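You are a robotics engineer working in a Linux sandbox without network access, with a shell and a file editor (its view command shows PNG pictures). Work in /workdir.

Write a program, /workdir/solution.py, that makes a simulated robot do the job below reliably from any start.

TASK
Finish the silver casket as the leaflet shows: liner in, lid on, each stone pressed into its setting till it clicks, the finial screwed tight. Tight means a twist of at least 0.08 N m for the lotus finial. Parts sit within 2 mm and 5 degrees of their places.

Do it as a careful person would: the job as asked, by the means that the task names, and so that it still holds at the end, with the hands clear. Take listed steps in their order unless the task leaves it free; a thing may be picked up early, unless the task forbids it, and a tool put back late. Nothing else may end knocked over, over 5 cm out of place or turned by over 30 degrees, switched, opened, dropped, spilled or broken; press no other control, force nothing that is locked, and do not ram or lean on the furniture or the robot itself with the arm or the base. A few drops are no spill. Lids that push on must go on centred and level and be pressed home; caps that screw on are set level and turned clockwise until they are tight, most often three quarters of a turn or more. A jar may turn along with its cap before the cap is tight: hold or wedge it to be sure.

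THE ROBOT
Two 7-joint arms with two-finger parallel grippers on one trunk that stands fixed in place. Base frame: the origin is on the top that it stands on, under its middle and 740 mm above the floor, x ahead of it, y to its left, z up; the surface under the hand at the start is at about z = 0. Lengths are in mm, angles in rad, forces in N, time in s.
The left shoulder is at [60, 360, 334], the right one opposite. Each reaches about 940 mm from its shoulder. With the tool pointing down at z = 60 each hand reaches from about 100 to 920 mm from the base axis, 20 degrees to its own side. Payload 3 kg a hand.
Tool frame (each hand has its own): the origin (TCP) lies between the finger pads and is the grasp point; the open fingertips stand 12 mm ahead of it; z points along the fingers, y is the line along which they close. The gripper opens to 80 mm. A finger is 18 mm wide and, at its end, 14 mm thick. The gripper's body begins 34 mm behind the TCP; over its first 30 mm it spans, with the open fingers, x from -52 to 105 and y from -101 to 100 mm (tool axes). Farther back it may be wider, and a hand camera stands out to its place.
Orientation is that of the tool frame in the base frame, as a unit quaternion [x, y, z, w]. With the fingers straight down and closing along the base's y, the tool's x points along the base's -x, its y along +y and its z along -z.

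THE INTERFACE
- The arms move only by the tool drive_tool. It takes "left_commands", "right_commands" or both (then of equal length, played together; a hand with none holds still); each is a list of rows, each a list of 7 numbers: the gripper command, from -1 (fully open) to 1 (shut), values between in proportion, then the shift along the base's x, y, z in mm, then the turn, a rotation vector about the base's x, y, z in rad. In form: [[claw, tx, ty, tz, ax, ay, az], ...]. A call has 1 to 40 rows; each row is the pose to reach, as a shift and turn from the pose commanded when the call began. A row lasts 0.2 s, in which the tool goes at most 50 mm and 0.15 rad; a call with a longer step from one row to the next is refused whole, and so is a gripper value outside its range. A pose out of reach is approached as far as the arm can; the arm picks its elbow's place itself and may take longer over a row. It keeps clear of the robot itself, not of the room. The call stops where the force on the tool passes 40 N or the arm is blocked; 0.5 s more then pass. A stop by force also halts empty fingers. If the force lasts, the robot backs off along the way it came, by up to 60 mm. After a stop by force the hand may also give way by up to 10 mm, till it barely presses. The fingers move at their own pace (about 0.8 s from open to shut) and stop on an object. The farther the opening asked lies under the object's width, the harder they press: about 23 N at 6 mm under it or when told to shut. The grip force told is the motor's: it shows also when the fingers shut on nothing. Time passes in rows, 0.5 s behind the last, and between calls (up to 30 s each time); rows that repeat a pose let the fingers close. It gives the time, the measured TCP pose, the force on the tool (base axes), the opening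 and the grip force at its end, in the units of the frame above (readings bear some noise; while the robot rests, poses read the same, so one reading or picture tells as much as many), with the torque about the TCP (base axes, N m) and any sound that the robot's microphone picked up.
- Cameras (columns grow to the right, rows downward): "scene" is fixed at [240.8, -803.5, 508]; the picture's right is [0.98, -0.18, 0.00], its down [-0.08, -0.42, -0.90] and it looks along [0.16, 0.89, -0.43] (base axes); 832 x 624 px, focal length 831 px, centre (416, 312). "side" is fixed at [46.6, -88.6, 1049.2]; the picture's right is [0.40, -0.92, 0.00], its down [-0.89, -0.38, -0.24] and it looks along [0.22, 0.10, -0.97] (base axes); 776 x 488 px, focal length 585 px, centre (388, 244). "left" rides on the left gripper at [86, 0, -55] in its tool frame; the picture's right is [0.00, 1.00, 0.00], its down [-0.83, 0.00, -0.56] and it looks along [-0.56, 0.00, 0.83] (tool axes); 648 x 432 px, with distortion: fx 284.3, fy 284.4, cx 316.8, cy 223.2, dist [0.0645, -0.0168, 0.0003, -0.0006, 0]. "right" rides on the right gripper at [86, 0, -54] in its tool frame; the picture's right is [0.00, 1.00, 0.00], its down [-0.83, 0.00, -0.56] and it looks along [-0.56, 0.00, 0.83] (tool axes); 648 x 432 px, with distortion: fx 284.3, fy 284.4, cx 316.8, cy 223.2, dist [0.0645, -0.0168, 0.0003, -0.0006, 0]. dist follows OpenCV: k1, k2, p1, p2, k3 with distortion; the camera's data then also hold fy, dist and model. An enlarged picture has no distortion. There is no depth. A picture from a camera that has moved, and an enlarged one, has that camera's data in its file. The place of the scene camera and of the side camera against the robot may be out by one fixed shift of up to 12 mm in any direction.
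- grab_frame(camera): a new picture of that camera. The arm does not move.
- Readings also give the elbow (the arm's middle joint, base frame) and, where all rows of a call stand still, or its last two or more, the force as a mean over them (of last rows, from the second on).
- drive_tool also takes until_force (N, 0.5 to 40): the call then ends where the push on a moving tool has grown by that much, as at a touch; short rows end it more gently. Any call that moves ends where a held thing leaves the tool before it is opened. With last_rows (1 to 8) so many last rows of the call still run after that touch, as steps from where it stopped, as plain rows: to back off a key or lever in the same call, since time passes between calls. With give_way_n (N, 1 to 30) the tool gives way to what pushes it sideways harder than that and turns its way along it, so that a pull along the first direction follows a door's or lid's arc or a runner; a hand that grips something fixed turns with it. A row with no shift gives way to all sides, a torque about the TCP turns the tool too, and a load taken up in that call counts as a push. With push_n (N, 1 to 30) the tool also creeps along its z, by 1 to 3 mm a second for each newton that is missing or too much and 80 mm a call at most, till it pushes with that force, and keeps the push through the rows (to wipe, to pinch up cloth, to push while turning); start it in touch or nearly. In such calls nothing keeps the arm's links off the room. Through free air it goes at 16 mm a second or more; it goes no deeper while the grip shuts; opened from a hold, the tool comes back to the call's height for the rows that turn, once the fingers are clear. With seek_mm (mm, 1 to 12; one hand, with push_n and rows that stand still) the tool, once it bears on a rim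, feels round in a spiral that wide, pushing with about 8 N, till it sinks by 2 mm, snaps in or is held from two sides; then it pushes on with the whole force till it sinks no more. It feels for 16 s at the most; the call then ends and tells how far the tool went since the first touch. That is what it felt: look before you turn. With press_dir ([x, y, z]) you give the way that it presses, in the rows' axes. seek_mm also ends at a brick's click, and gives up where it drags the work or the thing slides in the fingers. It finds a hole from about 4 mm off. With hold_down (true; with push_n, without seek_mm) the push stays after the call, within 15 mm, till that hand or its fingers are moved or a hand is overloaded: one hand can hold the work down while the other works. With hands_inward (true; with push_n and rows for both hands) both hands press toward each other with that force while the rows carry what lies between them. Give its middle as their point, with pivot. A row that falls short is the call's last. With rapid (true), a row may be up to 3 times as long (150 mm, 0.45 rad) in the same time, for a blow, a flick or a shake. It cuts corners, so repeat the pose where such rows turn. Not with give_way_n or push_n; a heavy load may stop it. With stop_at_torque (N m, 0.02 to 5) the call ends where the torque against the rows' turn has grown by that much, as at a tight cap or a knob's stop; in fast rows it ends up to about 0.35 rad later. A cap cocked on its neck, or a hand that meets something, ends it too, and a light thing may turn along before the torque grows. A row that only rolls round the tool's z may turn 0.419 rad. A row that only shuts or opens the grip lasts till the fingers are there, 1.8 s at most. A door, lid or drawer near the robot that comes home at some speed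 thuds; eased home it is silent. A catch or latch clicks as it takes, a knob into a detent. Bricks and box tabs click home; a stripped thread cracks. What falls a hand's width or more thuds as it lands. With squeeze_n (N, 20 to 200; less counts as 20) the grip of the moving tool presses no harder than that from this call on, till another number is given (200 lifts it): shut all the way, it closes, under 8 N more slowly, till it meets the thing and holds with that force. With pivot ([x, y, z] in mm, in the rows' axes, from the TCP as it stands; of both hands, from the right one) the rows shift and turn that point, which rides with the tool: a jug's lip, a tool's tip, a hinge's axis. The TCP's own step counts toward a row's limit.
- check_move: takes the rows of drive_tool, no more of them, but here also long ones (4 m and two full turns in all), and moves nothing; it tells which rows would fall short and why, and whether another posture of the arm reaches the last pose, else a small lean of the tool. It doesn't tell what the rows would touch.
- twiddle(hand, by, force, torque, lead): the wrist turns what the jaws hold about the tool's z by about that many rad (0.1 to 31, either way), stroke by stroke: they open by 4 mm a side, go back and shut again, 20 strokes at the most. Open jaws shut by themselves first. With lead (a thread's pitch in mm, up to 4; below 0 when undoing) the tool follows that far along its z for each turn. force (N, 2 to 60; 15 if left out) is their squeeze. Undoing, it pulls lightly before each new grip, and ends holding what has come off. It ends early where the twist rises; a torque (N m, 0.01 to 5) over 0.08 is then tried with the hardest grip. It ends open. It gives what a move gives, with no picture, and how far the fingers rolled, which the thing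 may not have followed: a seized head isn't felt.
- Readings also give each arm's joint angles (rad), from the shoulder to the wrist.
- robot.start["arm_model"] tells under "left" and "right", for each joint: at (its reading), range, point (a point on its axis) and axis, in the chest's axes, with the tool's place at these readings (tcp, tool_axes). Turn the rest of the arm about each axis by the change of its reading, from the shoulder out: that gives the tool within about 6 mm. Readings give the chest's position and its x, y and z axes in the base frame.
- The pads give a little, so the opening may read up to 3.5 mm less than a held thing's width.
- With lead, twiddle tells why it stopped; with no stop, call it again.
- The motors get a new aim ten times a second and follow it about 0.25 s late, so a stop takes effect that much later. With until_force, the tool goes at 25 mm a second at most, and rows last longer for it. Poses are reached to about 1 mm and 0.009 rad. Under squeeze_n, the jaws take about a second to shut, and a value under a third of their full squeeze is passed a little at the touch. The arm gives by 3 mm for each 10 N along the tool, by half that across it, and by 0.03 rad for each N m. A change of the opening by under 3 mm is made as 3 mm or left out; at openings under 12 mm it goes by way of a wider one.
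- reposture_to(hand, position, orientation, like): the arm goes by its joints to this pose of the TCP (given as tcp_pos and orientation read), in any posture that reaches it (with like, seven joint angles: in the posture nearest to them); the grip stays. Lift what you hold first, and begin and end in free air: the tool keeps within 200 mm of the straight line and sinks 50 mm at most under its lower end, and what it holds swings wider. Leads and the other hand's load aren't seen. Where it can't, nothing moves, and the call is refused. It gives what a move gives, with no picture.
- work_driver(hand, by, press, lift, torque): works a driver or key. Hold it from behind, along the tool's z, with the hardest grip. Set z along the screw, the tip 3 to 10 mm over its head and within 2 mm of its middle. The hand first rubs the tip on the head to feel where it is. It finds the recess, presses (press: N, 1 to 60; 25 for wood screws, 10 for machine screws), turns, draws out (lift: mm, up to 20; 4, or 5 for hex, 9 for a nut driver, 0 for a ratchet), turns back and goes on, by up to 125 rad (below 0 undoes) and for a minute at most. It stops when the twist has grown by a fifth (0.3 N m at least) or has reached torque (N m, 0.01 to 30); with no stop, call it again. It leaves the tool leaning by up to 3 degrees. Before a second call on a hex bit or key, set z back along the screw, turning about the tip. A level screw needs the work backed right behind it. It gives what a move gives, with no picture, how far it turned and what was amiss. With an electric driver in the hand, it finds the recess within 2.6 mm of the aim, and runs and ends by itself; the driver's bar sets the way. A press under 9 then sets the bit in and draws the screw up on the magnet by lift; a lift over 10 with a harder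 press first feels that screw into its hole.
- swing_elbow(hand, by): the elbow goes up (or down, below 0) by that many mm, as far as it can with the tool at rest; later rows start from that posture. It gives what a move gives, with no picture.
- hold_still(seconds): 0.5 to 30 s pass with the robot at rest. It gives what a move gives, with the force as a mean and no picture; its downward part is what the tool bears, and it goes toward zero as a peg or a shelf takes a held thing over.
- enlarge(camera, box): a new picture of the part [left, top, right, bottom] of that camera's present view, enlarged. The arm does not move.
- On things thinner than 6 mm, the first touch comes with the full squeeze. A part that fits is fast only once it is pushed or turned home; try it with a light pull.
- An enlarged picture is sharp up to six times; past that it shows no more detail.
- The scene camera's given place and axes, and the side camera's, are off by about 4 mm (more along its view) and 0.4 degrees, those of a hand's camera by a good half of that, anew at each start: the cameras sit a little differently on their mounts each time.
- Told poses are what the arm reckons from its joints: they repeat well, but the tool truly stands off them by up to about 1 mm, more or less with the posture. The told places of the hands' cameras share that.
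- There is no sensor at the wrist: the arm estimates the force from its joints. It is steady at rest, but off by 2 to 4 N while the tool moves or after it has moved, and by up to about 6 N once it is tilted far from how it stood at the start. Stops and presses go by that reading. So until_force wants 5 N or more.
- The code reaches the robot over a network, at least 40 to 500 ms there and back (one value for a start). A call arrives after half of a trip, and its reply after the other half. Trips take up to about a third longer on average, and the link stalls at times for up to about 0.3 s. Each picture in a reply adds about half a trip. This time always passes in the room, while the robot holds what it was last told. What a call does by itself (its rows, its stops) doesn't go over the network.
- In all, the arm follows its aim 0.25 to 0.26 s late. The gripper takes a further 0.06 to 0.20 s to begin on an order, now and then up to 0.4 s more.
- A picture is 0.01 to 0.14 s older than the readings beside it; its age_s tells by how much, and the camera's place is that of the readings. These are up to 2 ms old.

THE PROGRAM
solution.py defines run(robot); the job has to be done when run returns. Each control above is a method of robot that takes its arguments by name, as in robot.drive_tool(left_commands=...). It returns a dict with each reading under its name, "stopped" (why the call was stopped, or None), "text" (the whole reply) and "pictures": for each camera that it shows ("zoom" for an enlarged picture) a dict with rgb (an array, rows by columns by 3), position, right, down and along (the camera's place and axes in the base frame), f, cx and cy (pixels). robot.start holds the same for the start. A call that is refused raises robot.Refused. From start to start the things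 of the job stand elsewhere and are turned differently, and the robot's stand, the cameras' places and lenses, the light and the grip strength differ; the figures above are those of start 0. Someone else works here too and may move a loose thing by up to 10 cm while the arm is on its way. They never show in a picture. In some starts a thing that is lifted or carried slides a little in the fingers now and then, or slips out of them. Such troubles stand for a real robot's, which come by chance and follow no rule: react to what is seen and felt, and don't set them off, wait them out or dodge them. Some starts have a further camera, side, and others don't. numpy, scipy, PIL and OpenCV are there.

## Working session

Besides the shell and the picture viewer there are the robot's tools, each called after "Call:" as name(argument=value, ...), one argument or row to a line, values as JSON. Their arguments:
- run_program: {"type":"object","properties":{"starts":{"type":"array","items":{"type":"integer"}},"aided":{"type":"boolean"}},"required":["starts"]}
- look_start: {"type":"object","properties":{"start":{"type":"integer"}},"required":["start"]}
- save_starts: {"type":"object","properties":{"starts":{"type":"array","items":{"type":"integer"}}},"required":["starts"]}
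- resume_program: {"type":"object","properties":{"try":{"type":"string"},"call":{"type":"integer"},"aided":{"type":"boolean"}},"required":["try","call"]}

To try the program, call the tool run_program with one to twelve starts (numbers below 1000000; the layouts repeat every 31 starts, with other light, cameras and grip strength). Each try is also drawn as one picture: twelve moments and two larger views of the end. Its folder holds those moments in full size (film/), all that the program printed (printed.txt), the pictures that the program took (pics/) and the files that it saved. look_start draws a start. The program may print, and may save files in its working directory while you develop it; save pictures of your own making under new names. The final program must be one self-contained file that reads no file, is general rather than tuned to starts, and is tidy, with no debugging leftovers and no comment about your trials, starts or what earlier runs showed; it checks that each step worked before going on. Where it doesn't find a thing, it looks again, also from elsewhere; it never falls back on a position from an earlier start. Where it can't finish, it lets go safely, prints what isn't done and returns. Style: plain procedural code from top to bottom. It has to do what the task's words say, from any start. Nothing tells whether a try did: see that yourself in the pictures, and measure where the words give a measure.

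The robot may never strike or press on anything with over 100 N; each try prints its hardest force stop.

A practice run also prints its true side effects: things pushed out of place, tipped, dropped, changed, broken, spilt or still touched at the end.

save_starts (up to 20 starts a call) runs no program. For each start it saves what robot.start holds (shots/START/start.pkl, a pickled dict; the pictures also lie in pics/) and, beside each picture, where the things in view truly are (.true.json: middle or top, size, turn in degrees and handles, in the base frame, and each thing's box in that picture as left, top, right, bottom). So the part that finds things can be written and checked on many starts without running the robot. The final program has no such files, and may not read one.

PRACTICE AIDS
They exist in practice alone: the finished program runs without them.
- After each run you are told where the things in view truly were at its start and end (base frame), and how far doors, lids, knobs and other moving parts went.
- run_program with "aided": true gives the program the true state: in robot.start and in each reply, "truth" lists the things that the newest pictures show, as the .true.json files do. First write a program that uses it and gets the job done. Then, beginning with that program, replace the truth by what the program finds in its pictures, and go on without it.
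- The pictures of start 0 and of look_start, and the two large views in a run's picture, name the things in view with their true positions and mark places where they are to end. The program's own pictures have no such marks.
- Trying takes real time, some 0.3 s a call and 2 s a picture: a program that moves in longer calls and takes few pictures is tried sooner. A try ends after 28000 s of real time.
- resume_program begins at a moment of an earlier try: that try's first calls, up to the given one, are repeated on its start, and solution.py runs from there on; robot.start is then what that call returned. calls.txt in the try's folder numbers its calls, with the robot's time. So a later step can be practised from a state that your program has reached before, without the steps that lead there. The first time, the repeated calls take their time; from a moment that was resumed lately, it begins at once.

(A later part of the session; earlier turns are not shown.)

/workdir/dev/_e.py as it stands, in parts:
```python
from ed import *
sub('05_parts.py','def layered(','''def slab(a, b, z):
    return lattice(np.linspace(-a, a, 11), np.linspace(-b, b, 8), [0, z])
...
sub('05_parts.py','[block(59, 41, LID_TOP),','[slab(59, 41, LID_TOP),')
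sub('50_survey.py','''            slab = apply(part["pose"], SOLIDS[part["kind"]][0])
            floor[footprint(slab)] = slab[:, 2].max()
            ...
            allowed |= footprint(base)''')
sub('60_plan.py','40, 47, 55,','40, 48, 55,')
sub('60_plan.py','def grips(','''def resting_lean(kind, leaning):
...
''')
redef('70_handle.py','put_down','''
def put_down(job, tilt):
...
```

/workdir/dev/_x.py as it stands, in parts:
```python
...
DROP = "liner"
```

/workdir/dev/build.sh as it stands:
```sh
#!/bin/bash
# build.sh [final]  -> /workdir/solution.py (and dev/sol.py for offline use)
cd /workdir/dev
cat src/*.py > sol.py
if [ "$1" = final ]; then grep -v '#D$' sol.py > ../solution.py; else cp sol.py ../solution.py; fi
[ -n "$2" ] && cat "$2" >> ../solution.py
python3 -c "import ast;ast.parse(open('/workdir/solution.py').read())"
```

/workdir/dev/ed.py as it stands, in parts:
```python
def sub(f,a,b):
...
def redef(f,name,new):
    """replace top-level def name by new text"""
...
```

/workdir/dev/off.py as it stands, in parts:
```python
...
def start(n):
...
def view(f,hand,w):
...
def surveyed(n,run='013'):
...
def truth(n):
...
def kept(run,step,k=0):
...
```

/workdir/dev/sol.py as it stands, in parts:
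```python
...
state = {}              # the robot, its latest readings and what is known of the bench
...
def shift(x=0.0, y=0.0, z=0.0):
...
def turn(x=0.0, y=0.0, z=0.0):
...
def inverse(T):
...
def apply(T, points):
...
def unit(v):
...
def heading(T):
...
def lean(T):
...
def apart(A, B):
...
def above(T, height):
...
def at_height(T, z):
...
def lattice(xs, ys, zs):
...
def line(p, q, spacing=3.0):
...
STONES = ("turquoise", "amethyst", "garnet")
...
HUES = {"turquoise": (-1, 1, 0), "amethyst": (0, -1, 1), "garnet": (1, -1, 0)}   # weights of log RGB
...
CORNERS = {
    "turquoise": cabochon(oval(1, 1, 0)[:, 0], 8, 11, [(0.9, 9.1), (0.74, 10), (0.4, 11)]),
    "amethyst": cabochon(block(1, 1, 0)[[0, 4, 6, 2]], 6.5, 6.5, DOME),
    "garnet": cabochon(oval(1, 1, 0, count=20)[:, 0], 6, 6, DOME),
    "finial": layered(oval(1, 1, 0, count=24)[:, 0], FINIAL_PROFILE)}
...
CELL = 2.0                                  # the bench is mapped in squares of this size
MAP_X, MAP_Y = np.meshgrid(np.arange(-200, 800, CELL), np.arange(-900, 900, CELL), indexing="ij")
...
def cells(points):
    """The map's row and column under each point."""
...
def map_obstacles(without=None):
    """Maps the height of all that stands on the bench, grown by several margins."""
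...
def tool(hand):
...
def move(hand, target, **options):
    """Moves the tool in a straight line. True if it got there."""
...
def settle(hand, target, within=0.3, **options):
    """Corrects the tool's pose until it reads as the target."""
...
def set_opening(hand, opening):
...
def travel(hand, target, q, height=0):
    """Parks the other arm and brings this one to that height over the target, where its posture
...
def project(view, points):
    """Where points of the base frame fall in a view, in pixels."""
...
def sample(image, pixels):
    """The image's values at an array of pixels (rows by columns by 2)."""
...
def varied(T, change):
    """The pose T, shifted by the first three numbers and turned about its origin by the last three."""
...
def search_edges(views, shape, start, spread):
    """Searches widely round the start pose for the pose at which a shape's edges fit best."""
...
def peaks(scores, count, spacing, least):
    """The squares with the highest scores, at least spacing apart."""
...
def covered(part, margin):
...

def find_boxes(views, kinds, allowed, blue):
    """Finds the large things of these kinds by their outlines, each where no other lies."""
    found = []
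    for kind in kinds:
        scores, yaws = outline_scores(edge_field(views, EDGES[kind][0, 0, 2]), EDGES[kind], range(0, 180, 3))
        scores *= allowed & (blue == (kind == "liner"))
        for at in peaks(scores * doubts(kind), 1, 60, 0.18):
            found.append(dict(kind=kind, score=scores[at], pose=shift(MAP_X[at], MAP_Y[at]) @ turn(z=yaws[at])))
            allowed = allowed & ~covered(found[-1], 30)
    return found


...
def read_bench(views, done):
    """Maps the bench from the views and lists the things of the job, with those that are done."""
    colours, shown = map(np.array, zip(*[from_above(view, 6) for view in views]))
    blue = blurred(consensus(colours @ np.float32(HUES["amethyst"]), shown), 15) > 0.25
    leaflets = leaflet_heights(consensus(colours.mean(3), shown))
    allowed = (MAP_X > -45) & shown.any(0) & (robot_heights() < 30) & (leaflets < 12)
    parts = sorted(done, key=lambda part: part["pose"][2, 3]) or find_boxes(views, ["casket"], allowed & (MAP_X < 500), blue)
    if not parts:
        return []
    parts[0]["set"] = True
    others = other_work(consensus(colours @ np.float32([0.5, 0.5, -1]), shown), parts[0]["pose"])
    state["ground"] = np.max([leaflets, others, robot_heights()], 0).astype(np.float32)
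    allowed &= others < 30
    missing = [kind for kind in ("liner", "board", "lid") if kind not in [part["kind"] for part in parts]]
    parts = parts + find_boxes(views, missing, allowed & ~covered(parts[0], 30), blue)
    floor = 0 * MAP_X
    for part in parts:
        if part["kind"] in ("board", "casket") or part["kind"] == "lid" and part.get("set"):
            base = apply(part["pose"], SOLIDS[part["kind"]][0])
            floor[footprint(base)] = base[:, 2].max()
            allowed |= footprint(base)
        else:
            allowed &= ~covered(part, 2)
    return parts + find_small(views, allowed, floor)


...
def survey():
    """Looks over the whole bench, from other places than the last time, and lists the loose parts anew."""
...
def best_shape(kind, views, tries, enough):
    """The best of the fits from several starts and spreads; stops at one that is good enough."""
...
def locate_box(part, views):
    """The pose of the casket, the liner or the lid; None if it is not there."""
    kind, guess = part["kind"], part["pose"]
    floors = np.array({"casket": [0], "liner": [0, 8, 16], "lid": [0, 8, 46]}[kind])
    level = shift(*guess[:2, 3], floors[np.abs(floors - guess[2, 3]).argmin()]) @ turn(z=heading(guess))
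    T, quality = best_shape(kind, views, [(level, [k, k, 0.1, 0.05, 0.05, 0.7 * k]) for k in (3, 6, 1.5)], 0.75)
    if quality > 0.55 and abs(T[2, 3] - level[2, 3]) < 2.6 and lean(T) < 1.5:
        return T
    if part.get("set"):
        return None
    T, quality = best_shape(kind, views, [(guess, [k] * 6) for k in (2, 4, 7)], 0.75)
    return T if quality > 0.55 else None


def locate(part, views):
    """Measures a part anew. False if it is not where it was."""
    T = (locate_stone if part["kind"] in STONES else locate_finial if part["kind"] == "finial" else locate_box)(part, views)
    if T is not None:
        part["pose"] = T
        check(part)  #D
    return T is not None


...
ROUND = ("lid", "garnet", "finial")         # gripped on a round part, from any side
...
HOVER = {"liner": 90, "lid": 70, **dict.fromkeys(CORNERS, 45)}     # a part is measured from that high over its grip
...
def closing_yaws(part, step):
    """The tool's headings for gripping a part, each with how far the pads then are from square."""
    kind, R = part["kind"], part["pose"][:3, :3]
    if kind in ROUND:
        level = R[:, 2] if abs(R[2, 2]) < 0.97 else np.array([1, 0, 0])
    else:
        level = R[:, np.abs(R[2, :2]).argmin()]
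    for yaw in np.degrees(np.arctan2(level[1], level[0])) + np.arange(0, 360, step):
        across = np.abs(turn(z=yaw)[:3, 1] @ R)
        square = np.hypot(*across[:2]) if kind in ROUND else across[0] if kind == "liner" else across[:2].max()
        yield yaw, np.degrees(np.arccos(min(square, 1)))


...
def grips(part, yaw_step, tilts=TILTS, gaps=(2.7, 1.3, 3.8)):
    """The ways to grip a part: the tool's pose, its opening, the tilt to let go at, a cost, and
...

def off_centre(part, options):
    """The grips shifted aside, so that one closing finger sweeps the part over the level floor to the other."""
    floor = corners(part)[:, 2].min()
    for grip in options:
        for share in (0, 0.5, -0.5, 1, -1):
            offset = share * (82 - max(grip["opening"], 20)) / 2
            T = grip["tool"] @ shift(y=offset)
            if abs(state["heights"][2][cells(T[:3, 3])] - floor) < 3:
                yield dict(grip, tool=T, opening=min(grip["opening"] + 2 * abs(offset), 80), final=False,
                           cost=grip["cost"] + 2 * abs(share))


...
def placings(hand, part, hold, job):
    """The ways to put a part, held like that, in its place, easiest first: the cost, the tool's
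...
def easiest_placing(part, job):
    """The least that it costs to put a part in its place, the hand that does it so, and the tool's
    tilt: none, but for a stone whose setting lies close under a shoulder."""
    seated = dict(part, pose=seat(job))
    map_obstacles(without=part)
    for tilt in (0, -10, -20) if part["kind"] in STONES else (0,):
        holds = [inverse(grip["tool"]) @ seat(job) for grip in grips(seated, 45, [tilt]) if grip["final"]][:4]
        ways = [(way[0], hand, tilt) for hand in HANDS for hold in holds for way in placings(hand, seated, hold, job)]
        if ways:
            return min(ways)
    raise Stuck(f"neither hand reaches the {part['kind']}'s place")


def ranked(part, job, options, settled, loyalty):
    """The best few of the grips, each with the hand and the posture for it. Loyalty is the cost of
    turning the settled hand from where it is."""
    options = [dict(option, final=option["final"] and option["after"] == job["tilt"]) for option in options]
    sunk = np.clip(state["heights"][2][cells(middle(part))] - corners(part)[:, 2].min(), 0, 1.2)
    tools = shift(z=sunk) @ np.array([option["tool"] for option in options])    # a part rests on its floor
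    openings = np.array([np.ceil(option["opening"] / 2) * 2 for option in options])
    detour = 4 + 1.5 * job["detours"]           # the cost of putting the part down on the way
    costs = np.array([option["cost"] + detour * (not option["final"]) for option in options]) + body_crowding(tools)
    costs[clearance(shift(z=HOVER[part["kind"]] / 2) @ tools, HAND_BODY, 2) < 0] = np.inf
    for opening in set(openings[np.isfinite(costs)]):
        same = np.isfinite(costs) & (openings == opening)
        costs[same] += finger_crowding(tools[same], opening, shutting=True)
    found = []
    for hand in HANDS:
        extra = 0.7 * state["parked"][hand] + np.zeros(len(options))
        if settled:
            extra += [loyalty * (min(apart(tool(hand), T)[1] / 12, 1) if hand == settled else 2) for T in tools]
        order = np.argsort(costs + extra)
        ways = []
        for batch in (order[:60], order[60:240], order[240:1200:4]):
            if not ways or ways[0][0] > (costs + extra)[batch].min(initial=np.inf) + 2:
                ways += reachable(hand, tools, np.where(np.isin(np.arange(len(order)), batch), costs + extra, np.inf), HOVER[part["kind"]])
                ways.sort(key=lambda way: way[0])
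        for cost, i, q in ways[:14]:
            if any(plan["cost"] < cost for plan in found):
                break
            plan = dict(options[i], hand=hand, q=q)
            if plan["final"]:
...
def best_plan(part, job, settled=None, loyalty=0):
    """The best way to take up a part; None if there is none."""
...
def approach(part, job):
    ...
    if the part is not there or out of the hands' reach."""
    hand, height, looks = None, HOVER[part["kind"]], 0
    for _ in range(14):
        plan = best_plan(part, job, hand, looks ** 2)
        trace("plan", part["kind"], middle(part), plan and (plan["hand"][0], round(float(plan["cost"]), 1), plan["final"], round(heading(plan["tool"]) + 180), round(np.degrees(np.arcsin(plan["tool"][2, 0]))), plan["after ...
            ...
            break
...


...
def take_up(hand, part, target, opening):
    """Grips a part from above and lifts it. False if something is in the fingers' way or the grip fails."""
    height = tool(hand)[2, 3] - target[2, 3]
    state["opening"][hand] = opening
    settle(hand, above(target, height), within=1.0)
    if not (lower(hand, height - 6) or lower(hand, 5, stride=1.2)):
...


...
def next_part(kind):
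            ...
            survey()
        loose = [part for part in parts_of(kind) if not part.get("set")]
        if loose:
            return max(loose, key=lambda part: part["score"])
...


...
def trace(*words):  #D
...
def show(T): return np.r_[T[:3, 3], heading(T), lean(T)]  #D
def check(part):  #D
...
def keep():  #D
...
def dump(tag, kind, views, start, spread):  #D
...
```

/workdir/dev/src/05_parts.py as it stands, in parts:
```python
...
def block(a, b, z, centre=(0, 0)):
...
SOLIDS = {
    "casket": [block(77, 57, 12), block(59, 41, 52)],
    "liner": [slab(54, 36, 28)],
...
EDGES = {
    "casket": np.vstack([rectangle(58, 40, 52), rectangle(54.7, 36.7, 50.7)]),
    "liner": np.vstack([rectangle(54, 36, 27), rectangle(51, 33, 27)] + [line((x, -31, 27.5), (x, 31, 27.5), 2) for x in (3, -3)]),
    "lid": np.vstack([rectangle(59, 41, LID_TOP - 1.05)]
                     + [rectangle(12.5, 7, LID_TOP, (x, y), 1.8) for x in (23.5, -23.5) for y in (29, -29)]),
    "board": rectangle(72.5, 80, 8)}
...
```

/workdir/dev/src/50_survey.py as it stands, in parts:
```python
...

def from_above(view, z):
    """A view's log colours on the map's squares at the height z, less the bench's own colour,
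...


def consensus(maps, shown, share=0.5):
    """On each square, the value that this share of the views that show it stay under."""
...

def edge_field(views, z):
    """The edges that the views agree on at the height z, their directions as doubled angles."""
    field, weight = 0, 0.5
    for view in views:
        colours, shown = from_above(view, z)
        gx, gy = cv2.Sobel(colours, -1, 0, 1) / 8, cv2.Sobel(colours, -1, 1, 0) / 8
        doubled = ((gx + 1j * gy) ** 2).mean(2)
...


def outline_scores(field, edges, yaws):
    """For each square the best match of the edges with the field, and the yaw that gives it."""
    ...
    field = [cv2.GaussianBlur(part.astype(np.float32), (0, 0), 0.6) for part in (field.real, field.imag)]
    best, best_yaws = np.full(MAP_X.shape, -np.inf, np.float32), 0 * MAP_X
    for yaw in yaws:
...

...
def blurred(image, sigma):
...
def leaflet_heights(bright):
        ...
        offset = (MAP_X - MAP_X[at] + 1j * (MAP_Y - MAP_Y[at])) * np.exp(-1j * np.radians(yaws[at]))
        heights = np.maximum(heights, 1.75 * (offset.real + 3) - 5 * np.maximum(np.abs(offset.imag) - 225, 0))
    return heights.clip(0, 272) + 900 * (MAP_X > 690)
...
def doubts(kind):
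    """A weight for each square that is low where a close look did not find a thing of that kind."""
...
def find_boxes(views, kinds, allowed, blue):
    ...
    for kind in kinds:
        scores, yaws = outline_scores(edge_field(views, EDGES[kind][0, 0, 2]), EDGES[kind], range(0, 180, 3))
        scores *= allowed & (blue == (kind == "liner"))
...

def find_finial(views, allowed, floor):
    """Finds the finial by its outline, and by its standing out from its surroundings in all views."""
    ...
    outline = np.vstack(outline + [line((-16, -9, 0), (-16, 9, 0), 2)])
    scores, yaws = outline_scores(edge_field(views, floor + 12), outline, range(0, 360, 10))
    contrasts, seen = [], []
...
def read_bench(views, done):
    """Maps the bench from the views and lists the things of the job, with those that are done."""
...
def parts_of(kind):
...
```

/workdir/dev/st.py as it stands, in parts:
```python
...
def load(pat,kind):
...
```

View /workdir/v/a.png

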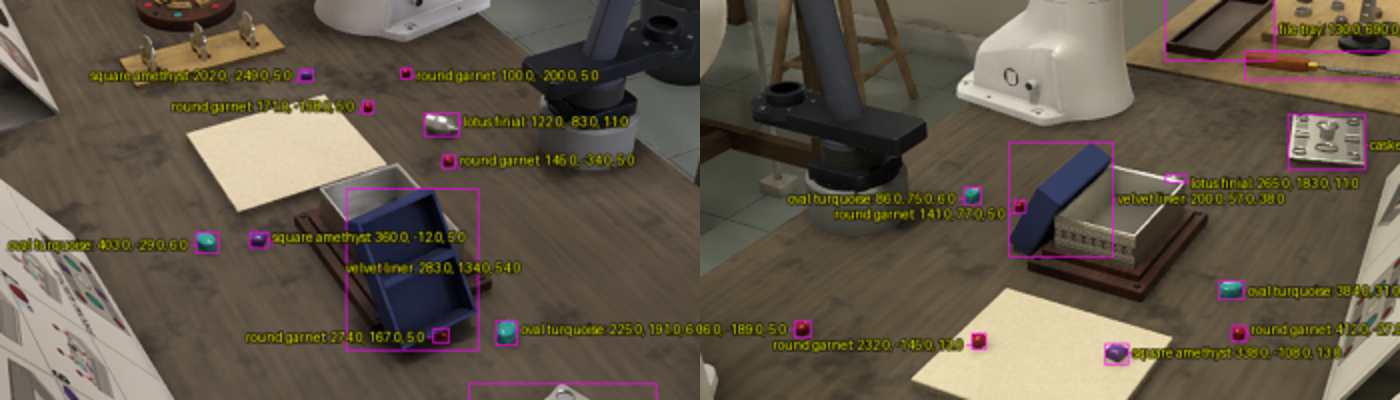

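```bash
cd /workdir; for k in lid lin; do echo $k $(cat runs/03*/trace.txt runs/040*/trace.txt | grep -o "('$k', [0-9.]*" | awk '{print $2}' | sort -n | uniq -c | awk '{printf "%s x%s, ",$2,$1}'); done; ls runs/040_start1/*.pkl; sed -n 100,146p dev/src/45_fit.py | grep -n "def "
```

```text
lid 0.37 x1, 0.43 x4, 0.44 x2, 0.45 x4, 0.46 x7, 0.47 x8, 0.48 x5, 0.49 x8, 0.5 x8, 0.51 x9, 0.52 x4, 0.53 x4, 0.54 x3, 0.55 x1, 0.56 x1,
lin 0.24 x1, 0.53 x1, 0.59 x2, 0.6 x2, 0.61 x1, 0.62 x3, 0.63 x4, 0.65 x2, 0.66 x5, 0.67 x5, 0.68 x10, 0.69 x8, 0.7 x4, 0.71 x3, 0.72 x1,
runs/040_start1/fit_0080_001_shape_casket.pkl
runs/040_start1/fit_0097_002_shape_liner.pkl
runs/040_start1/fit_0192_003_shape_liner.pkl
runs/040_start1/state_00_253.30.pkl
runs/040_start1/state_00_80.00.pkl
runs/040_start1/survey_1.pkl
runs/040_start1/survey_2.pkl
runs/040_start1/survey_3.pkl
5:def slide_edges(views, shape, start, step):
13:def finger_edges(opening):
20:def calibrate(hand):
31:def finger_mount(views, told):
37:        def model(x):
```

```bash
cd /workdir/dev
cp -r src src_bak11; cat > _a.py <<'E'
from ed import *
sub('05_parts.py','''    "casket": [block(77, 57, 12), block(59, 41, 52)],''','''    "casket": [block(77, 57, 12), block(59, 41, 16)]
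    + [block(*size, 52, np.multiply(at, side)) for size, at in (((2, 41), (57, 0)), ((59, 2), (0, 39))) for side in (1, -1)],''')
redef('50_survey.py','from_above','''
def level(z):
    """The middles of the map's squares at the height z."""
    return np.dstack([MAP_X, MAP_Y, np.full(MAP_X.shape, z)])


def colours_at(view, points):
    """A view's log colours at a sheet of points, and where the view shows them."""
    pixels = project(view, points)
    return sample(view["log"], pixels), sample(view["free"], pixels) > 0


def from_above(view, z):
    """The same for the map's squares at the height z, less the bench's own colour."""
    colours, shown = colours_at(view, level(z))
    middle = shown & (MAP_X > 40) & (MAP_X < 420) & (np.abs(MAP_Y) < 390)
    return colours - np.median(colours[middle if middle.sum() > 500 else shown], 0), shown
''')
sub('50_survey.py','''def edge_field(views, z):
    """The edges that the views agree on at the height z, their directions as doubled angles."""''','''def edge_field(views, points):
    """The edges that the views agree on at a sheet of points, their directions as doubled angles."""''')
sub('50_survey.py','''        colours, shown = from_above(view, z)
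        gx''','''        colours, shown = colours_at(view, points)
        gx''')
sub('50_survey.py','''np.full(MAP_X.shape, -np.inf, np.float32), 0 * MAP_X''','''np.full(field[0].shape, -np.inf, np.float32), 0 * field[0]''')
sub('50_survey.py','''edge_field(views, EDGES[kind][0, 0, 2])''','''edge_field(views, level(EDGES[kind][0, 0, 2]))''')
sub('50_survey.py','''edge_field(views, floor + 12)''','''edge_field(views, level(floor + 12))''')
sub('50_survey.py','''def find_finial(''','''def find_fallen(views, kind, casket):
    """The likeliest pose of a liner or lid that has fallen into the casket or rests on its rim, level or not."""
    steps = np.arange(-170, 171, CELL)
    sheet = lattice(steps, steps, [EDGES[kind][0, 0, 2]]).reshape(len(steps), -1, 3)
    rim, planes, found = EDGES["casket"][:, 0], [shift(z=16), shift(z=52)], []
    for way in np.arange(0, 360, 22.5):
        edge = turn(z=way) @ shift(apply(turn(z=-way), rim)[:, 0].max(), 0, 52)
        planes += [edge @ turn(y=tilt) for tilt in np.arange(-49 if way % 90 == 0 else 21, 78, 7)]
    for plane in casket["pose"] @ planes:
        facing = [view for view in views if unit(apply(inverse(plane), view["camera"][:3, 3]))[2] > 0.35]
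        points = apply(plane, sheet)
        if facing:
            scores, yaws = outline_scores(edge_field(facing, points), EDGES[kind], range(0, 180, 4))
            scores *= (np.abs(sheet).max(2) < 90) * (points[..., 2] > 20) * doubts(kind)[cells(points)]
            at = np.unravel_index(scores.argmax(), scores.shape)
            found.append(dict(kind=kind, score=scores[at], pose=plane @ shift(*sheet[at][:2]) @ turn(z=yaws[at])))
    state["fallen"] = found  #D
    return max(found, key=lambda part: part["score"])


def find_finial(''')
E
python3 _a.py; ./build.sh dev; cat >> off.py <<'E'
def surv(run,k):
    vs,done=pickle.load(open('/workdir/runs/%s/survey_%d.pkl'%(run,k),'rb'))
    for v in vs: v['log']=np.log(cv2.GaussianBlur(np.asarray(v['rgb'],np.float32),(0,0),.8)+12)
    return vs,done
def lastsurv(run): return max(int(f.split('_')[-1][:-4]) for f in glob.glob('/workdir/runs/%s/survey_*.pkl'%run))
E
cat > _b.py <<'E'
from off import *
import sys
for n in sys.argv[1:]:
    run='040_start'+n; kept(run,0,0)
    c=parts_of('casket')[0]
    tr=[l for l in open('/workdir/runs/%s/trace.txt'%run) if '] truth' in l][0].strip()
    vs,done=surv(run,lastsurv(run)); t=time.time(); p=find_fallen(vs,'liner',c)
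    F=sorted(state['fallen'],key=lambda p:-p['score'])
    print(n,tr,'|',[(round(float(p['score']),2),middle(p).round().astype(int).tolist(),round(heading(p['pose'])),round(lean(p['pose']))) for p in F[:3]],round(time.time()-t,1))
    vs,done=surv(run,1)
    print('   phantoms',[round(float(find_fallen(vs,k,c)['score']),2) for k in ('liner','lid')])
E
export OMP_NUM_THREADS=1; (python3 _b.py 1 2 4 6 > /tmp/o1 2>&1 & python3 _b.py 14 17 19 21 > /tmp/o2 2>&1; wait); cat /tmp/o1 /tmp/o2; nproc
```

```text
1 [253] truth [('velvet liner', [283.0, 134.0, 54.0], -81.0, 56)] | [(0.58, [283, 135, 54], 97, 56), (0.47, [283, 136, 54], 96, 49), (0.45, [283, 130, 61], 108, 63)] 35.6
   phantoms [0.35, 0.38]
2 [174] truth [('velvet liner', [200.0, 57.0, 38.0], -90.0, 63)] | [(0.44, [200, 59, 39], -91, 63), (0.36, [267, 69, 31], 90, 0), (0.35, [204, 59, 42], -91, 70)] 34.8
   phantoms [0.36, 0.38]
4 [257] truth [('velvet liner', [287.0, 106.0, 66.0], -82.0, 0)] | [(0.67, [288, 107, 67], 98, 0), (0.67, [288, 107, 67], 98, 0), (0.65, [288, 107, 67], -84, 0)] 34.5
   phantoms [0.34, 0.37]
6 [224] truth [('velvet liner', [266.0, 113.0, 65.0], 79.0, 38)] | [(0.45, [268, 121, 43], -99, 28), (0.45, [266, 116, 47], -98, 21), (0.44, [264, 114, 53], -102, 14)] 35.3
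   phantoms [0.36, 0.37]
14 [213] truth [('velvet liner', [243.0, 109.0, 66.0], 108.0, 0)] | [(0.66, [242, 111, 67], -72, 0), (0.66, [242, 111, 67], 108, 0), (0.66, [242, 111, 67], 106, 0)] 35.8
   phantoms [0.34, 0.37]
17 [301] truth [('velvet liner', [292.0, 59.0, 66.0], 80.0, 0)] | [(0.65, [293, 60, 67], -100, 0), (0.65, [293, 60, 67], 80, 0), (0.63, [293, 60, 67], -98, 0)] 34.6
   phantoms [0.34, 0.39]
19 [339] truth [('velvet liner', [252.0, 87.0, 66.0], -88.0, 0)] | [(0.65, [252, 86, 66], -88, 1), (0.65, [252, 86, 66], 92, 1), (0.63, [250, 86, 63], -88, 7)] 33.5
   phantoms [0.37, 0.38]
21 [212] truth [('velvet liner', [234.0, 83.0, 66.0], -108.0, 0)] | [(0.64, [234, 83, 67], -108, 0), (0.64, [234, 83, 67], 72, 0), (0.64, [234, 83, 67], -106, 0)] 34.8
   phantoms [0.39, 0.37]
1
```

```bash
cd /workdir/dev; cat > _b.py <<'E'
from off import *
run='040_start6'; kept(run,0,0); vs,done=surv(run,lastsurv(run)); ims=[]
for v in vs:
    u=project(v,np.array([266.,113,55]))
    if 60<u[0]<590 and 40<u[1]<400:
        ims.append(cv2.resize(cv2.getRectSubPix(v['rgb'][:,:,::-1].copy(),(160,160),tuple(map(float,u))),None,fx=2,fy=2))
cv2.imwrite('/workdir/v/a.png',np.hstack(ims[:4]))
E
python3 _b.py
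```

```text
(no output)
```

View /workdir/v/a.png

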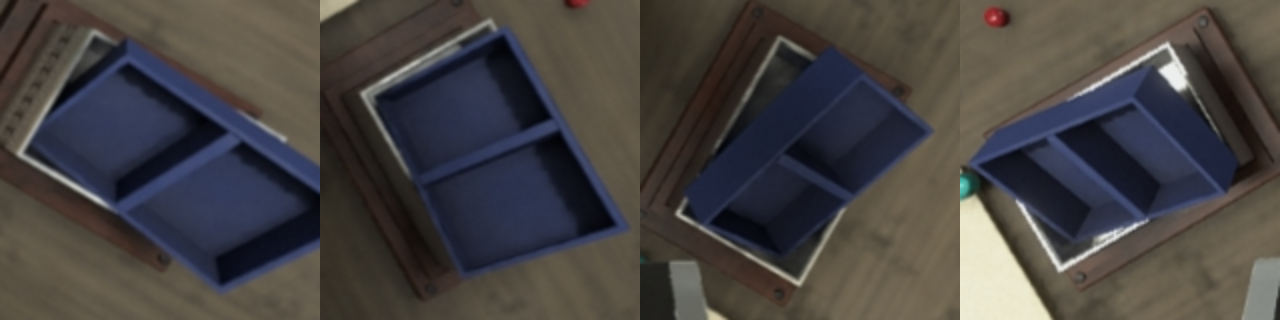

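```bash
cd /workdir/dev; cat > _a.py <<'E'
from ed import *
redef('50_survey.py','find_fallen','''
def resting_planes():
    """The planes, in the casket's frame, that a box may lie on in it, on its rim or leaning against it."""
    planes = [shift(z=16), shift(z=52)]
    for way in np.arange(0, 360, 22.5):
        reach = apply(turn(z=-way), EDGES["casket"][:, 0])[:, 0].max()
        rests = [(1, tilt) for tilt in range(25, 78, 10)]
        if way % 45 == 0:
            rests += [(share, tilt) for share in (1, 0.5, 0) for tilt in (-12, -24, -36)]
        planes += [turn(z=way) @ shift(share * reach, 0, 52) @ turn(y=tilt) for share, tilt in rests]
    return np.array(planes)


def find_fallen(views, kind, casket):
    """Finds a liner or a lid that has fallen on the casket, however it lies there."""
    steps = np.arange(-150, 151, CELL)
    sheet = lattice(steps, steps, [EDGES[kind][0, 0, 2]]).reshape(len(steps), -1, 3)
    weights, found = doubts(kind), []
    for plane in casket["pose"] @ resting_planes():
        facing = [view for view in views if unit(apply(inverse(plane), view["camera"][:3, 3]))[2] > 0.35]
        if facing:
            points = apply(plane, sheet)
            colours, shown = map(np.array, zip(*[colours_at(view, points) for view in facing]))
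            tint = consensus(colours @ np.float32(HUES["amethyst"]), shown)
            blue = blurred(tint - np.median(tint), 15) > 0.25
            scores, yaws = outline_scores(edge_field(facing, points), EDGES[kind], range(0, 180, 4))
            scores *= (blue == (kind == "liner")) * (np.abs(sheet).max(2) < 85) * (points[..., 2] > 20) * weights[cells(points)]
            at = np.unravel_index(scores.argmax(), scores.shape)
            found.append((scores[at], plane @ shift(*sheet[at][:2]) @ turn(z=yaws[at]), facing))
    found.sort(key=lambda option: -option[0])
    state["fallen"] = found  #D
    score, T, facing = found[0]
    return dict(kind=kind, score=score, pose=search_edges(facing, lambda view, _: EDGES[kind], T, [3, 3, 4, 4, 4, 3]))
''')
E
python3 _a.py; ./build.sh dev; cat > _b.py <<'E'
from off import *
import sys
for n in sys.argv[1:]:
    run='040_start'+n; kept(run,0,0)
    c=parts_of('casket')[0]
    tr=[l for l in open('/workdir/runs/%s/trace.txt'%run) if '] truth' in l][0].strip()
    vs,done=surv(run,lastsurv(run)); t=time.time(); p=find_fallen(vs,'liner',c)
    F=[p]+[dict(kind='liner',score=s,pose=T) for s,T,_ in state['fallen']]
    print(n,tr[30:],'|',[(round(float(p['score']),2),middle(p).round().astype(int).tolist(),round(heading(p['pose'])),round(lean(p['pose']))) for p in F[:3]],round(time.time()-t,1))
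    vs,done=surv(run,1)
    print('   phantoms',[round(float(find_fallen(vs,k,c)['score']),2) for k in ('liner',)])
E
python3 _b.py 6 1 2 4 19
```

```text
6 [266.0, 113.0, 65.0], 79.0, 38)] | [(0.5, [267, 111, 61], -100, 35), (0.5, [269, 109, 65], -99, 24), (0.49, [268, 110, 67], -103, 36)] 28.7
   phantoms [0.0]
1 [283.0, 134.0, 54.0], -81.0, 56)] | [(0.59, [282, 134, 54], 99, 56), (0.59, [283, 135, 54], 97, 55), (0.43, [283, 129, 62], 96, 45)] 30.2
   phantoms [0.3]
2 [200.0, 57.0, 38.0], -90.0, 63)] | [(0.4, [200, 59, 31], -91, 63), (0.4, [201, 59, 38], -91, 65), (0.33, [207, 59, 46], -90, 75)] 31.1
   phantoms [0.36]
4 [287.0, 106.0, 66.0], -82.0, 0)] | [(0.67, [287, 107, 66], 98, 0), (0.67, [288, 107, 67], 98, 0), (0.58, [289, 107, 65], 96, 12)] 32.7
   phantoms [0.22]
19 [252.0, 87.0, 66.0], -88.0, 0)] | [(0.63, [252, 87, 64], 92, 1), (0.63, [252, 86, 66], 94, 1), (0.61, [248, 86, 61], -88, 12)] 29.1
   phantoms [0.29]
```

```bash
cd /workdir/dev; cat > _a.py <<'E'
from ed import *
sub('50_survey.py','''            found.append((scores[at], plane @ shift(*sheet[at][:2]) @ turn(z=yaws[at]), facing))
    found.sort(key=lambda option: -option[0])
    state["fallen"] = found  #D
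    score, T, facing = found[0]
    return dict(kind=kind, score=score, pose=search_edges(facing, lambda view, _: EDGES[kind], T, [3, 3, 4, 4, 4, 3]))''','''            found.append(dict(kind=kind, score=scores[at], pose=plane @ shift(*sheet[at][:2]) @ turn(z=yaws[at])))
    return found''')
sub('50_survey.py','''    """Finds a liner or a lid that has fallen on the casket, however it lies there."""''','''    """The best match on each of those planes for a liner or a lid that has fallen on the casket."""''')
s=open('src/50_survey.py').read()
i=s.index('def find_boxes('); j=s.index('def resting_planes('); k=s.index('def find_finial(')
s=s[:i]+s[j:k]+'''def find_boxes(views, kinds, allowed, blue, casket=None):
    """Finds the large things of these kinds by their outlines, each where no other lies."""
    found = []
    for kind in kinds:
        scores, yaws = outline_scores(edge_field(views, level(EDGES[kind][0, 0, 2])), EDGES[kind], range(0, 180, 3))
        scores *= (allowed & (blue == (kind == "liner"))) * doubts(kind)
        at = np.unravel_index(scores.argmax(), scores.shape)
        options = [dict(kind=kind, score=scores[at], pose=shift(MAP_X[at], MAP_Y[at]) @ turn(z=yaws[at]))]
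        if kind in ("liner", "lid") and scores[at] < 0.35:
            options += find_fallen(views, kind, casket)
        best = max(options, key=lambda part: part["score"])
        if best["score"] > 0.18:
            found.append(best)
            allowed = allowed & ~covered(best, 30)
    return found


'''+s[k:]
open('src/50_survey.py','w').write(s)
sub('50_survey.py','''allowed & ~covered(parts[0], 30), blue)''','''allowed & ~covered(parts[0], 30), blue, parts[0])''')
sub('50_survey.py','''            allowed &= ~covered(part, 2)''','''            allowed &= ~covered(part, 7 if part["kind"] in STONES else 2)''')
sub('55_measure.py','''"liner": [0, 8, 16], "lid": [0, 8, 46]}''','''"liner": [0, 8, 16, 52], "lid": [0, 8, 46, 52]}''')
sub('55_measure.py','''    level = shift(*guess[:2, 3], floors[np.abs(floors - guess[2, 3]).argmin()]) @ turn(z=heading(guess))
    T, quality = best_shape(kind, views, [(level, [k, k, 0.1, 0.05, 0.05, 0.7 * k]) for k in (3, 6, 1.5)], 0.75)
    if quality > 0.55 and abs(T[2, 3] - level[2, 3]) < 2.6 and lean(T) < 1.5:''','''    flat = shift(*guess[:2, 3], floors[np.abs(floors - guess[2, 3]).argmin()]) @ turn(z=heading(guess))
    T, quality = best_shape(kind, views, [(flat, [k, k, 0.1, 0.05, 0.05, 0.7 * k]) for k in (3, 6, 1.5)], 0.75)
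    if quality > 0.55 and abs(T[2, 3] - flat[2, 3]) < 2.6 and lean(T) < 1.5:''')
sub('55_measure.py','''[(guess, [k] * 6) for k in (2, 4, 7)], 0.75)''','''[(guess, [k] * 6) for k in (2, 4, 7, 7, 10, 10)], 0.75)''')
sub('55_measure.py','''    if T is not None:
        part["pose"] = T
        check(part)  #D
    return T is not None''','''    if T is None or any(other is not part and other.get("set") and apart(other["pose"], T)[0] < 6 for other in parts_of(part["kind"])):
        return False
    part["pose"] = T
    check(part)  #D
    return True''')
sub('60_plan.py','''    if kind in ROUND:
        level = R[:, 2] if abs(R[2, 2]) < 0.97 else np.array([1, 0, 0])
    else:
        level = R[:, np.abs(R[2, :2]).argmin()]
    for yaw in np.degrees(np.arctan2(level[1], level[0]))''','''    if kind in ROUND:
        first = R[:, 2] if abs(R[2, 2]) < 0.97 else np.array([1, 0, 0])
    else:
        first = R[:, np.abs(R[2, :2]).argmin()]
    for yaw in np.degrees(np.arctan2(first[1], first[0]))''')
sub('60_plan.py','''def off_centre(''','''def askew(part):
    """Whether the part is a liner or a lid that leans on something."""
    return part["kind"] not in CORNERS and lean(part["pose"]) >= 8


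def askew_grips(part):
    """The ways to grip a leaning box: as if it lay level, or the liner across its outer walls."""
    liner = part["kind"] == "liner"
    for grip in grips(dict(part, pose=np.eye(4)), 90 if liner else 15):
        for way in [grip] + [dict(grip, tool=turn(z=90) @ grip["tool"], opening=80, final=False)] * liner:
            T = part["pose"] @ way["tool"]
            yield dict(way, tool=T, cost=way["cost"] + (180 - lean(T)) / 20 + 4 * abs(T[2, 1]))


def hover_height(part):
    return HOVER[part["kind"]] + 0.7 * lean(part["pose"]) * askew(part)


def off_centre(''')
sub('60_plan.py','''shift(z=HOVER[part["kind"]] / 2) @ tools''','''shift(z=hover_height(part) / 2) @ tools''')
sub('60_plan.py','''np.inf), HOVER[part["kind"]])''','''np.inf), hover_height(part))''')
sub('60_plan.py','''    map_obstacles(without=part)
    options = list(grips(part, 15))
''','''    map_obstacles(without=part)
    if askew(part):
        return next(iter(ranked(part, job, list(askew_grips(part)), settled, loyalty)), None)
    options = list(grips(part, 15))
''')
sub('70_handle.py','''    hand, height, looks = None, HOVER[part["kind"]], 0
    for _ in range(14):
        plan = best_plan(part, job, hand, looks ** 2)''','''    hand, looks = None, 0
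    for _ in range(14):
        plan, height = best_plan(part, job, hand, looks ** 2), hover_height(part)''')
sub('70_handle.py','''    height = tool(hand)[2, 3] - target[2, 3]
    state["opening"][hand] = opening
    settle(hand, above(target, height), within=1.0)''','''    entry = shift(*part["pose"][:3, 2] * 22 * askew(part)) @ target      # a leaning box is entered along its axis
    height = tool(hand)[2, 3] - entry[2, 3]
    state["opening"][hand] = opening
    settle(hand, above(entry, height), within=1.0)''')
sub('80_assemble.py','''if not part.get("set")]
        if loose''','''if not part.get("set") and part["score"] > 0]
        if loose''')
E
python3 _a.py; ./build.sh dev; grep -n "\blevel\b" src/*.py | grep -v '"""' | cut -c1-140
cat > _b.py <<'E'
from off import *
import sol
def est(views):
    colours, shown = map(np.array, zip(*[from_above(view, 6) for view in views]))
    bright=consensus(colours.mean(3), shown)
    step = cv2.filter2D(bright, -1, np.float32([[-0.2]] * 5 + [[0.2]] * 5)).clip(-0.3, 0.3)
    scores, yaws = outline_scores(step + 0j, line((0, -210, 0), (0, 210, 0)), np.arange(-15, 16, 1.5))
    return [(MAP_X[at],MAP_Y[at],yaws[at],scores[at]) for at in peaks(scores * (MAP_X > 350) * (MAP_X < 560), 3, 380, 0.08)]
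def rep(n,views):
    out=[]
    for x,y,yaw,s in est(views):
        L=[t for t in truth(n) if 'leaflet' in t['name']]
        t=min(L,key=lambda t:abs(t['centre'][1]-y)); a=np.radians(t['yaw']+90); f=np.array(t['centre'][:2])-96.5*np.array([np.cos(a),np.sin(a)])
        out.append('y%d: dx %d dy %d s%.2f'%(y,x-f[0],y-f[1],s))
    print(n,out)
for n in (1,2,4,6,14,17,19,21):
    start(n)
    for k in (1,2): rep(n,surv('040_start%d'%n,k)[0])
for n in (0,3,10,11,12,25,28,30): rep(n,surveyed(n))
E
python3 _b.py
```

```text
src/30_move.py:210:    level = pose(tool(hand)[:3, 3], downward(0)[:3, :3])
src/30_move.py:211:    return tool(hand)[2, 3] > 400 and swing(hand, level, postures(hand, [level])[0][0]) and swing_over(hand, target, q)
src/30_move.py:219:        level = at_height(middle, tool(hand)[2, 3] - 10)
src/30_move.py:220:        if clearance(line_to(hand, level)[3:], hand_points(hand), 2).min() > 4 and move(hand, level):
src/50_survey.py:3:def level(z):
src/50_survey.py:16:    colours, shown = colours_at(view, level(z))
src/50_survey.py:145:        scores, yaws = outline_scores(edge_field(views, level(EDGES[kind][0, 0, 2])), EDGES[kind], range(0, 180, 3))
src/50_survey.py:163:    scores, yaws = outline_scores(edge_field(views, level(floor + 12)), outline, range(0, 360, 10))
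src/55_measure.py:77:    level = (under != over) | under & over & np.isin(range(6), (0, 1, 3 if kind == "turquoise" else 2))[:, None]
src/55_measure.py:79:    pairs = zip(np.vstack([rings[level], rings[:-1][upright]]), np.vstack([onward[level], rings[1:][upright]]))
1 ['y-508: dx -22 dy -622 s0.30', 'y116: dx 1 dy 1 s0.30', 'y732: dx 5 dy 617 s0.19']
1 ['y116: dx 1 dy 1 s0.30', 'y-514: dx -22 dy -628 s0.29', 'y730: dx 5 dy 615 s0.16']
2 ['y102: dx 0 dy 2 s0.29', 'y-506: dx -1 dy 4 s0.29', 'y734: dx 18 dy 634 s0.18']
2 ['y102: dx 0 dy 2 s0.30', 'y-510: dx -3 dy 0 s0.28', 'y736: dx 14 dy 636 s0.15']
4 ['y-508: dx -1 dy 2 s0.30', 'y158: dx 1 dy 1 s0.30', 'y732: dx 7 dy 575 s0.19']
4 ['y154: dx 1 dy -2 s0.30', 'y-512: dx -1 dy -2 s0.28', 'y536: dx 7 dy 379 s0.17']
6 ['y-466: dx -23 dy -564 s0.30', 'y98: dx -1 dy 0 s0.30', 'y780: dx 0 dy 0 s0.16']
6 ['y96: dx 0 dy -2 s0.30', 'y-464: dx -23 dy -562 s0.27', 'y880: dx -135 dy 100 s0.14']
14 ['y82: dx 0 dy 0 s0.30', 'y-508: dx -31 dy -589 s0.29', 'y736: dx 0 dy 654 s0.18']
14 ['y82: dx 0 dy 0 s0.30', 'y-512: dx -31 dy -593 s0.28', 'y732: dx -3 dy 650 s0.15']
17 ['y-510: dx 0 dy 0 s0.30', 'y108: dx 3 dy 1 s0.30', 'y730: dx -12 dy 623 s0.19']
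17 ['y106: dx 1 dy 0 s0.30', 'y-512: dx 0 dy -2 s0.28', 'y728: dx -12 dy 621 s0.15']
19 ['y4: dx 0 dy -2 s0.30', 'y-464: dx -1 dy -4 s0.30', 'y894: dx 2 dy 114 s0.16']
19 ['y4: dx 0 dy -2 s0.30', 'y-464: dx -3 dy -4 s0.26', 'y896: dx -131 dy 116 s0.13']
21 ['y24: dx 0 dy -3 s0.30', 'y-510: dx 0 dy 0 s0.30', 'y730: dx 18 dy 702 s0.19']
21 ['y26: dx 0 dy -1 s0.30', 'y-512: dx -1 dy -2 s0.27', 'y732: dx 18 dy 704 s0.16']
0 ['y-52: dx 0 dy 2 s0.29', 'y-558: dx -1 dy 2 s0.26', 'y684: dx 10 dy 738 s0.20']
3 ['y-466: dx -3 dy -6 s0.30', 'y98: dx 0 dy 0 s0.29', 'y740: dx 0 dy 642 s0.18']
10 ['y62: dx 2 dy -1 s0.30', 'y-512: dx -19 dy -575 s0.30', 'y736: dx 4 dy 6 s0.22']
11 ['y-510: dx 10 dy -672 s0.30', 'y166: dx 2 dy 3 s0.29', 'y730: dx 44 dy 567 s0.20']
12 ['y-312: dx 2 dy -2 s0.30', 'y298: dx 1 dy 2 s0.30', 'y868: dx 29 dy 572 s0.11']
25 ['y-410: dx -18 dy -651 s0.30', 'y236: dx 1 dy -5 s0.30', 'y838: dx 15 dy 596 s0.18']
28 ['y-110: dx -1 dy 0 s0.30', 'y364: dx 0 dy -1 s0.30']
30 ['y-42: dx 1 dy -2 s0.29', 'y-510: dx 2 dy 50 s0.26', 'y670: dx 79 dy 709 s0.21']
```

```bash
cd /workdir/dev; sed -i 's/def level(z)/def squares(z)/; s/view, level(z))/view, squares(z))/; s/views, level(/views, squares(/' src/50_survey.py
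cat > _a.py <<'E'
from ed import *
sub('50_survey.py','- 5 * np.maximum(np.abs(offset.imag) - 225, 0))','- 30 * np.maximum(np.abs(offset.imag) - 220, 0))')
E
python3 _a.py; ./build.sh dev; cat > _b.py <<'E'
from off import *
def P(plan): return plan and (plan['hand'],round(float(plan['cost']),1),plan['final'],'lean',round(180-lean(plan['tool'])),'roll',round(float(plan['tool'][2,1]),2),plan['opening'],plan['after'])
kept('039_start49',9)
g=1.75*(MAP_X-600)
for x,y in((404,168),(418,-460)):
    g=np.maximum(g,1.75*(MAP_X-x+3)-30*np.maximum(np.abs(MAP_Y-y)-220,0))
state['ground']=np.where(MAP_X>380,g.clip(0,272)+900*(MAP_X>690),state['ground']).astype(np.float32)
p=[p for p in parts_of('garnet') if not p.get('set')][0]
job=dict(kind='garnet',host=parts_of('lid')[0],at=(-46,-29,10),proud=1.5,detours=0); job['ease'],job['setter'],job['tilt']=easiest_placing(p,job)
for xy in ((502,-86),(520,-70),(540,-140),(480,-60),(500,-225)):
    p['pose']=shift(*xy,0); t=time.time(); print(xy,P(best_plan(p,job)),round(time.time()-t,1))
for n in (1,2,6,4):
    run='040_start%d'%n; kept(run,0,0); vs,done=surv(run,lastsurv(run)); t=time.time()
    found=read_bench(vs,done); p=[p for p in found if p['kind']=='liner'][0]
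    state['parts']=[q for q in state['parts'] if q['kind']!='liner']+[p]
    job=dict(kind='liner',host=parts_of('casket')[0],at=(0,0,16),proud=0,detours=0); job['ease'],job['setter'],job['tilt']=easiest_placing(p,job)
    print(n,round(float(p['score']),2),middle(p).round(),round(lean(p['pose'])),P(best_plan(p,job)),round(time.time()-t,1))
E
python3 _b.py
```

```text
(502, -86) ('right', 13.1, False, 'lean', 27, 'roll', 0.0, 22.0, -27) 0.1
(520, -70) None 3.8
(540, -140) ('right', 10.8, False, 'lean', 20, 'roll', 0.0, 80, -20) 0.4
(480, -60) None 3.6
(500, -225) None 3.9
1 0.59 [283. 135.  54.] 55 ('right', 8.4, False, 'lean', 35, 'roll', 0.06, 80, -20) 39.7
2 0.4 [201.  59.  38.] 65 ('right', 9.0, False, 'lean', 10, 'roll', 0.03, 26.0, 55) 41.7
6 0.5 [269. 109.  65.] 24 ('right', 3.1, True, 'lean', 24, 'roll', 0.25, 26.0, 0) 41.9
4 0.67 [288. 107.  67.] 0 ('right', 0.7, True, 'lean', 0, 'roll', 0.0, 26.0, 0) 41.9
```

```bash
cd /workdir/dev; cat > x7.py <<'E'


_bring = bring
def bring(hand, part, hold, job):
    seed = int(abs(state["robot"].start["left_tcp_pos"][0] * 10 + state["robot"].start["right_tcp_pos"][1] * 7))
    rng = np.random.default_rng(seed + SEED * len(part["kind"]))
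    if part["kind"] not in DROP: return _bring(hand, part, hold, job)
    DROP.remove(part["kind"])
    ways = placings(hand, part, hold, job)
    travel(hand, *ways[0][1:])
    a, r = rng.uniform(0, 6.28), rng.uniform(*RADIUS)
    T = shift(r * np.cos(a), r * np.sin(a)) @ at_height(tool(hand), 150)
    T = varied(T, np.r_[0, 0, 0, 0, 0, rng.uniform(-25, 25)])
    move(hand, T, rest=2)
    trace("dropping", part["kind"], show(tool(hand) @ hold), r * np.cos(a), r * np.sin(a))
    state["held"] = None
    set_opening(hand, 50)
    survey()
    near = [t for t in state.get("truth") or [] if part["kind"] in t["name"].split()[-1]]
    trace("fell to", [(t["name"], t["centre"], t["yaw"], t["tilt"]) for t in near], [(show(p["pose"]), middle(p)) for p in parts_of(part["kind"]) if not p.get("set")][:1])
    keep()
    raise Moved()
class Moved(Exception): pass
_attempt = attempt
def attempt(part, job):
    try: return _attempt(part, job)
    except Moved: return False
_rb = read_bench
def read_bench(views, done):
    import pickle
    pickle.dump(([{k: v for k, v in view.items() if k != "log"} for view in views], done), open("survey_%d.pkl" % state["surveys"], "wb"))
    return _rb(views, done)
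E
(cat x7.py; echo 'DROP, SEED, RADIUS = ["liner", "lid"], 1, (5, 85); del STEPS[2:]') > _x.py; ./build.sh dev _x.py; df -h /workdir | tail -1; du -sh ../runs
```

```text
/dev/vda        252G   13G   69G  16% /
11G	../runs
```

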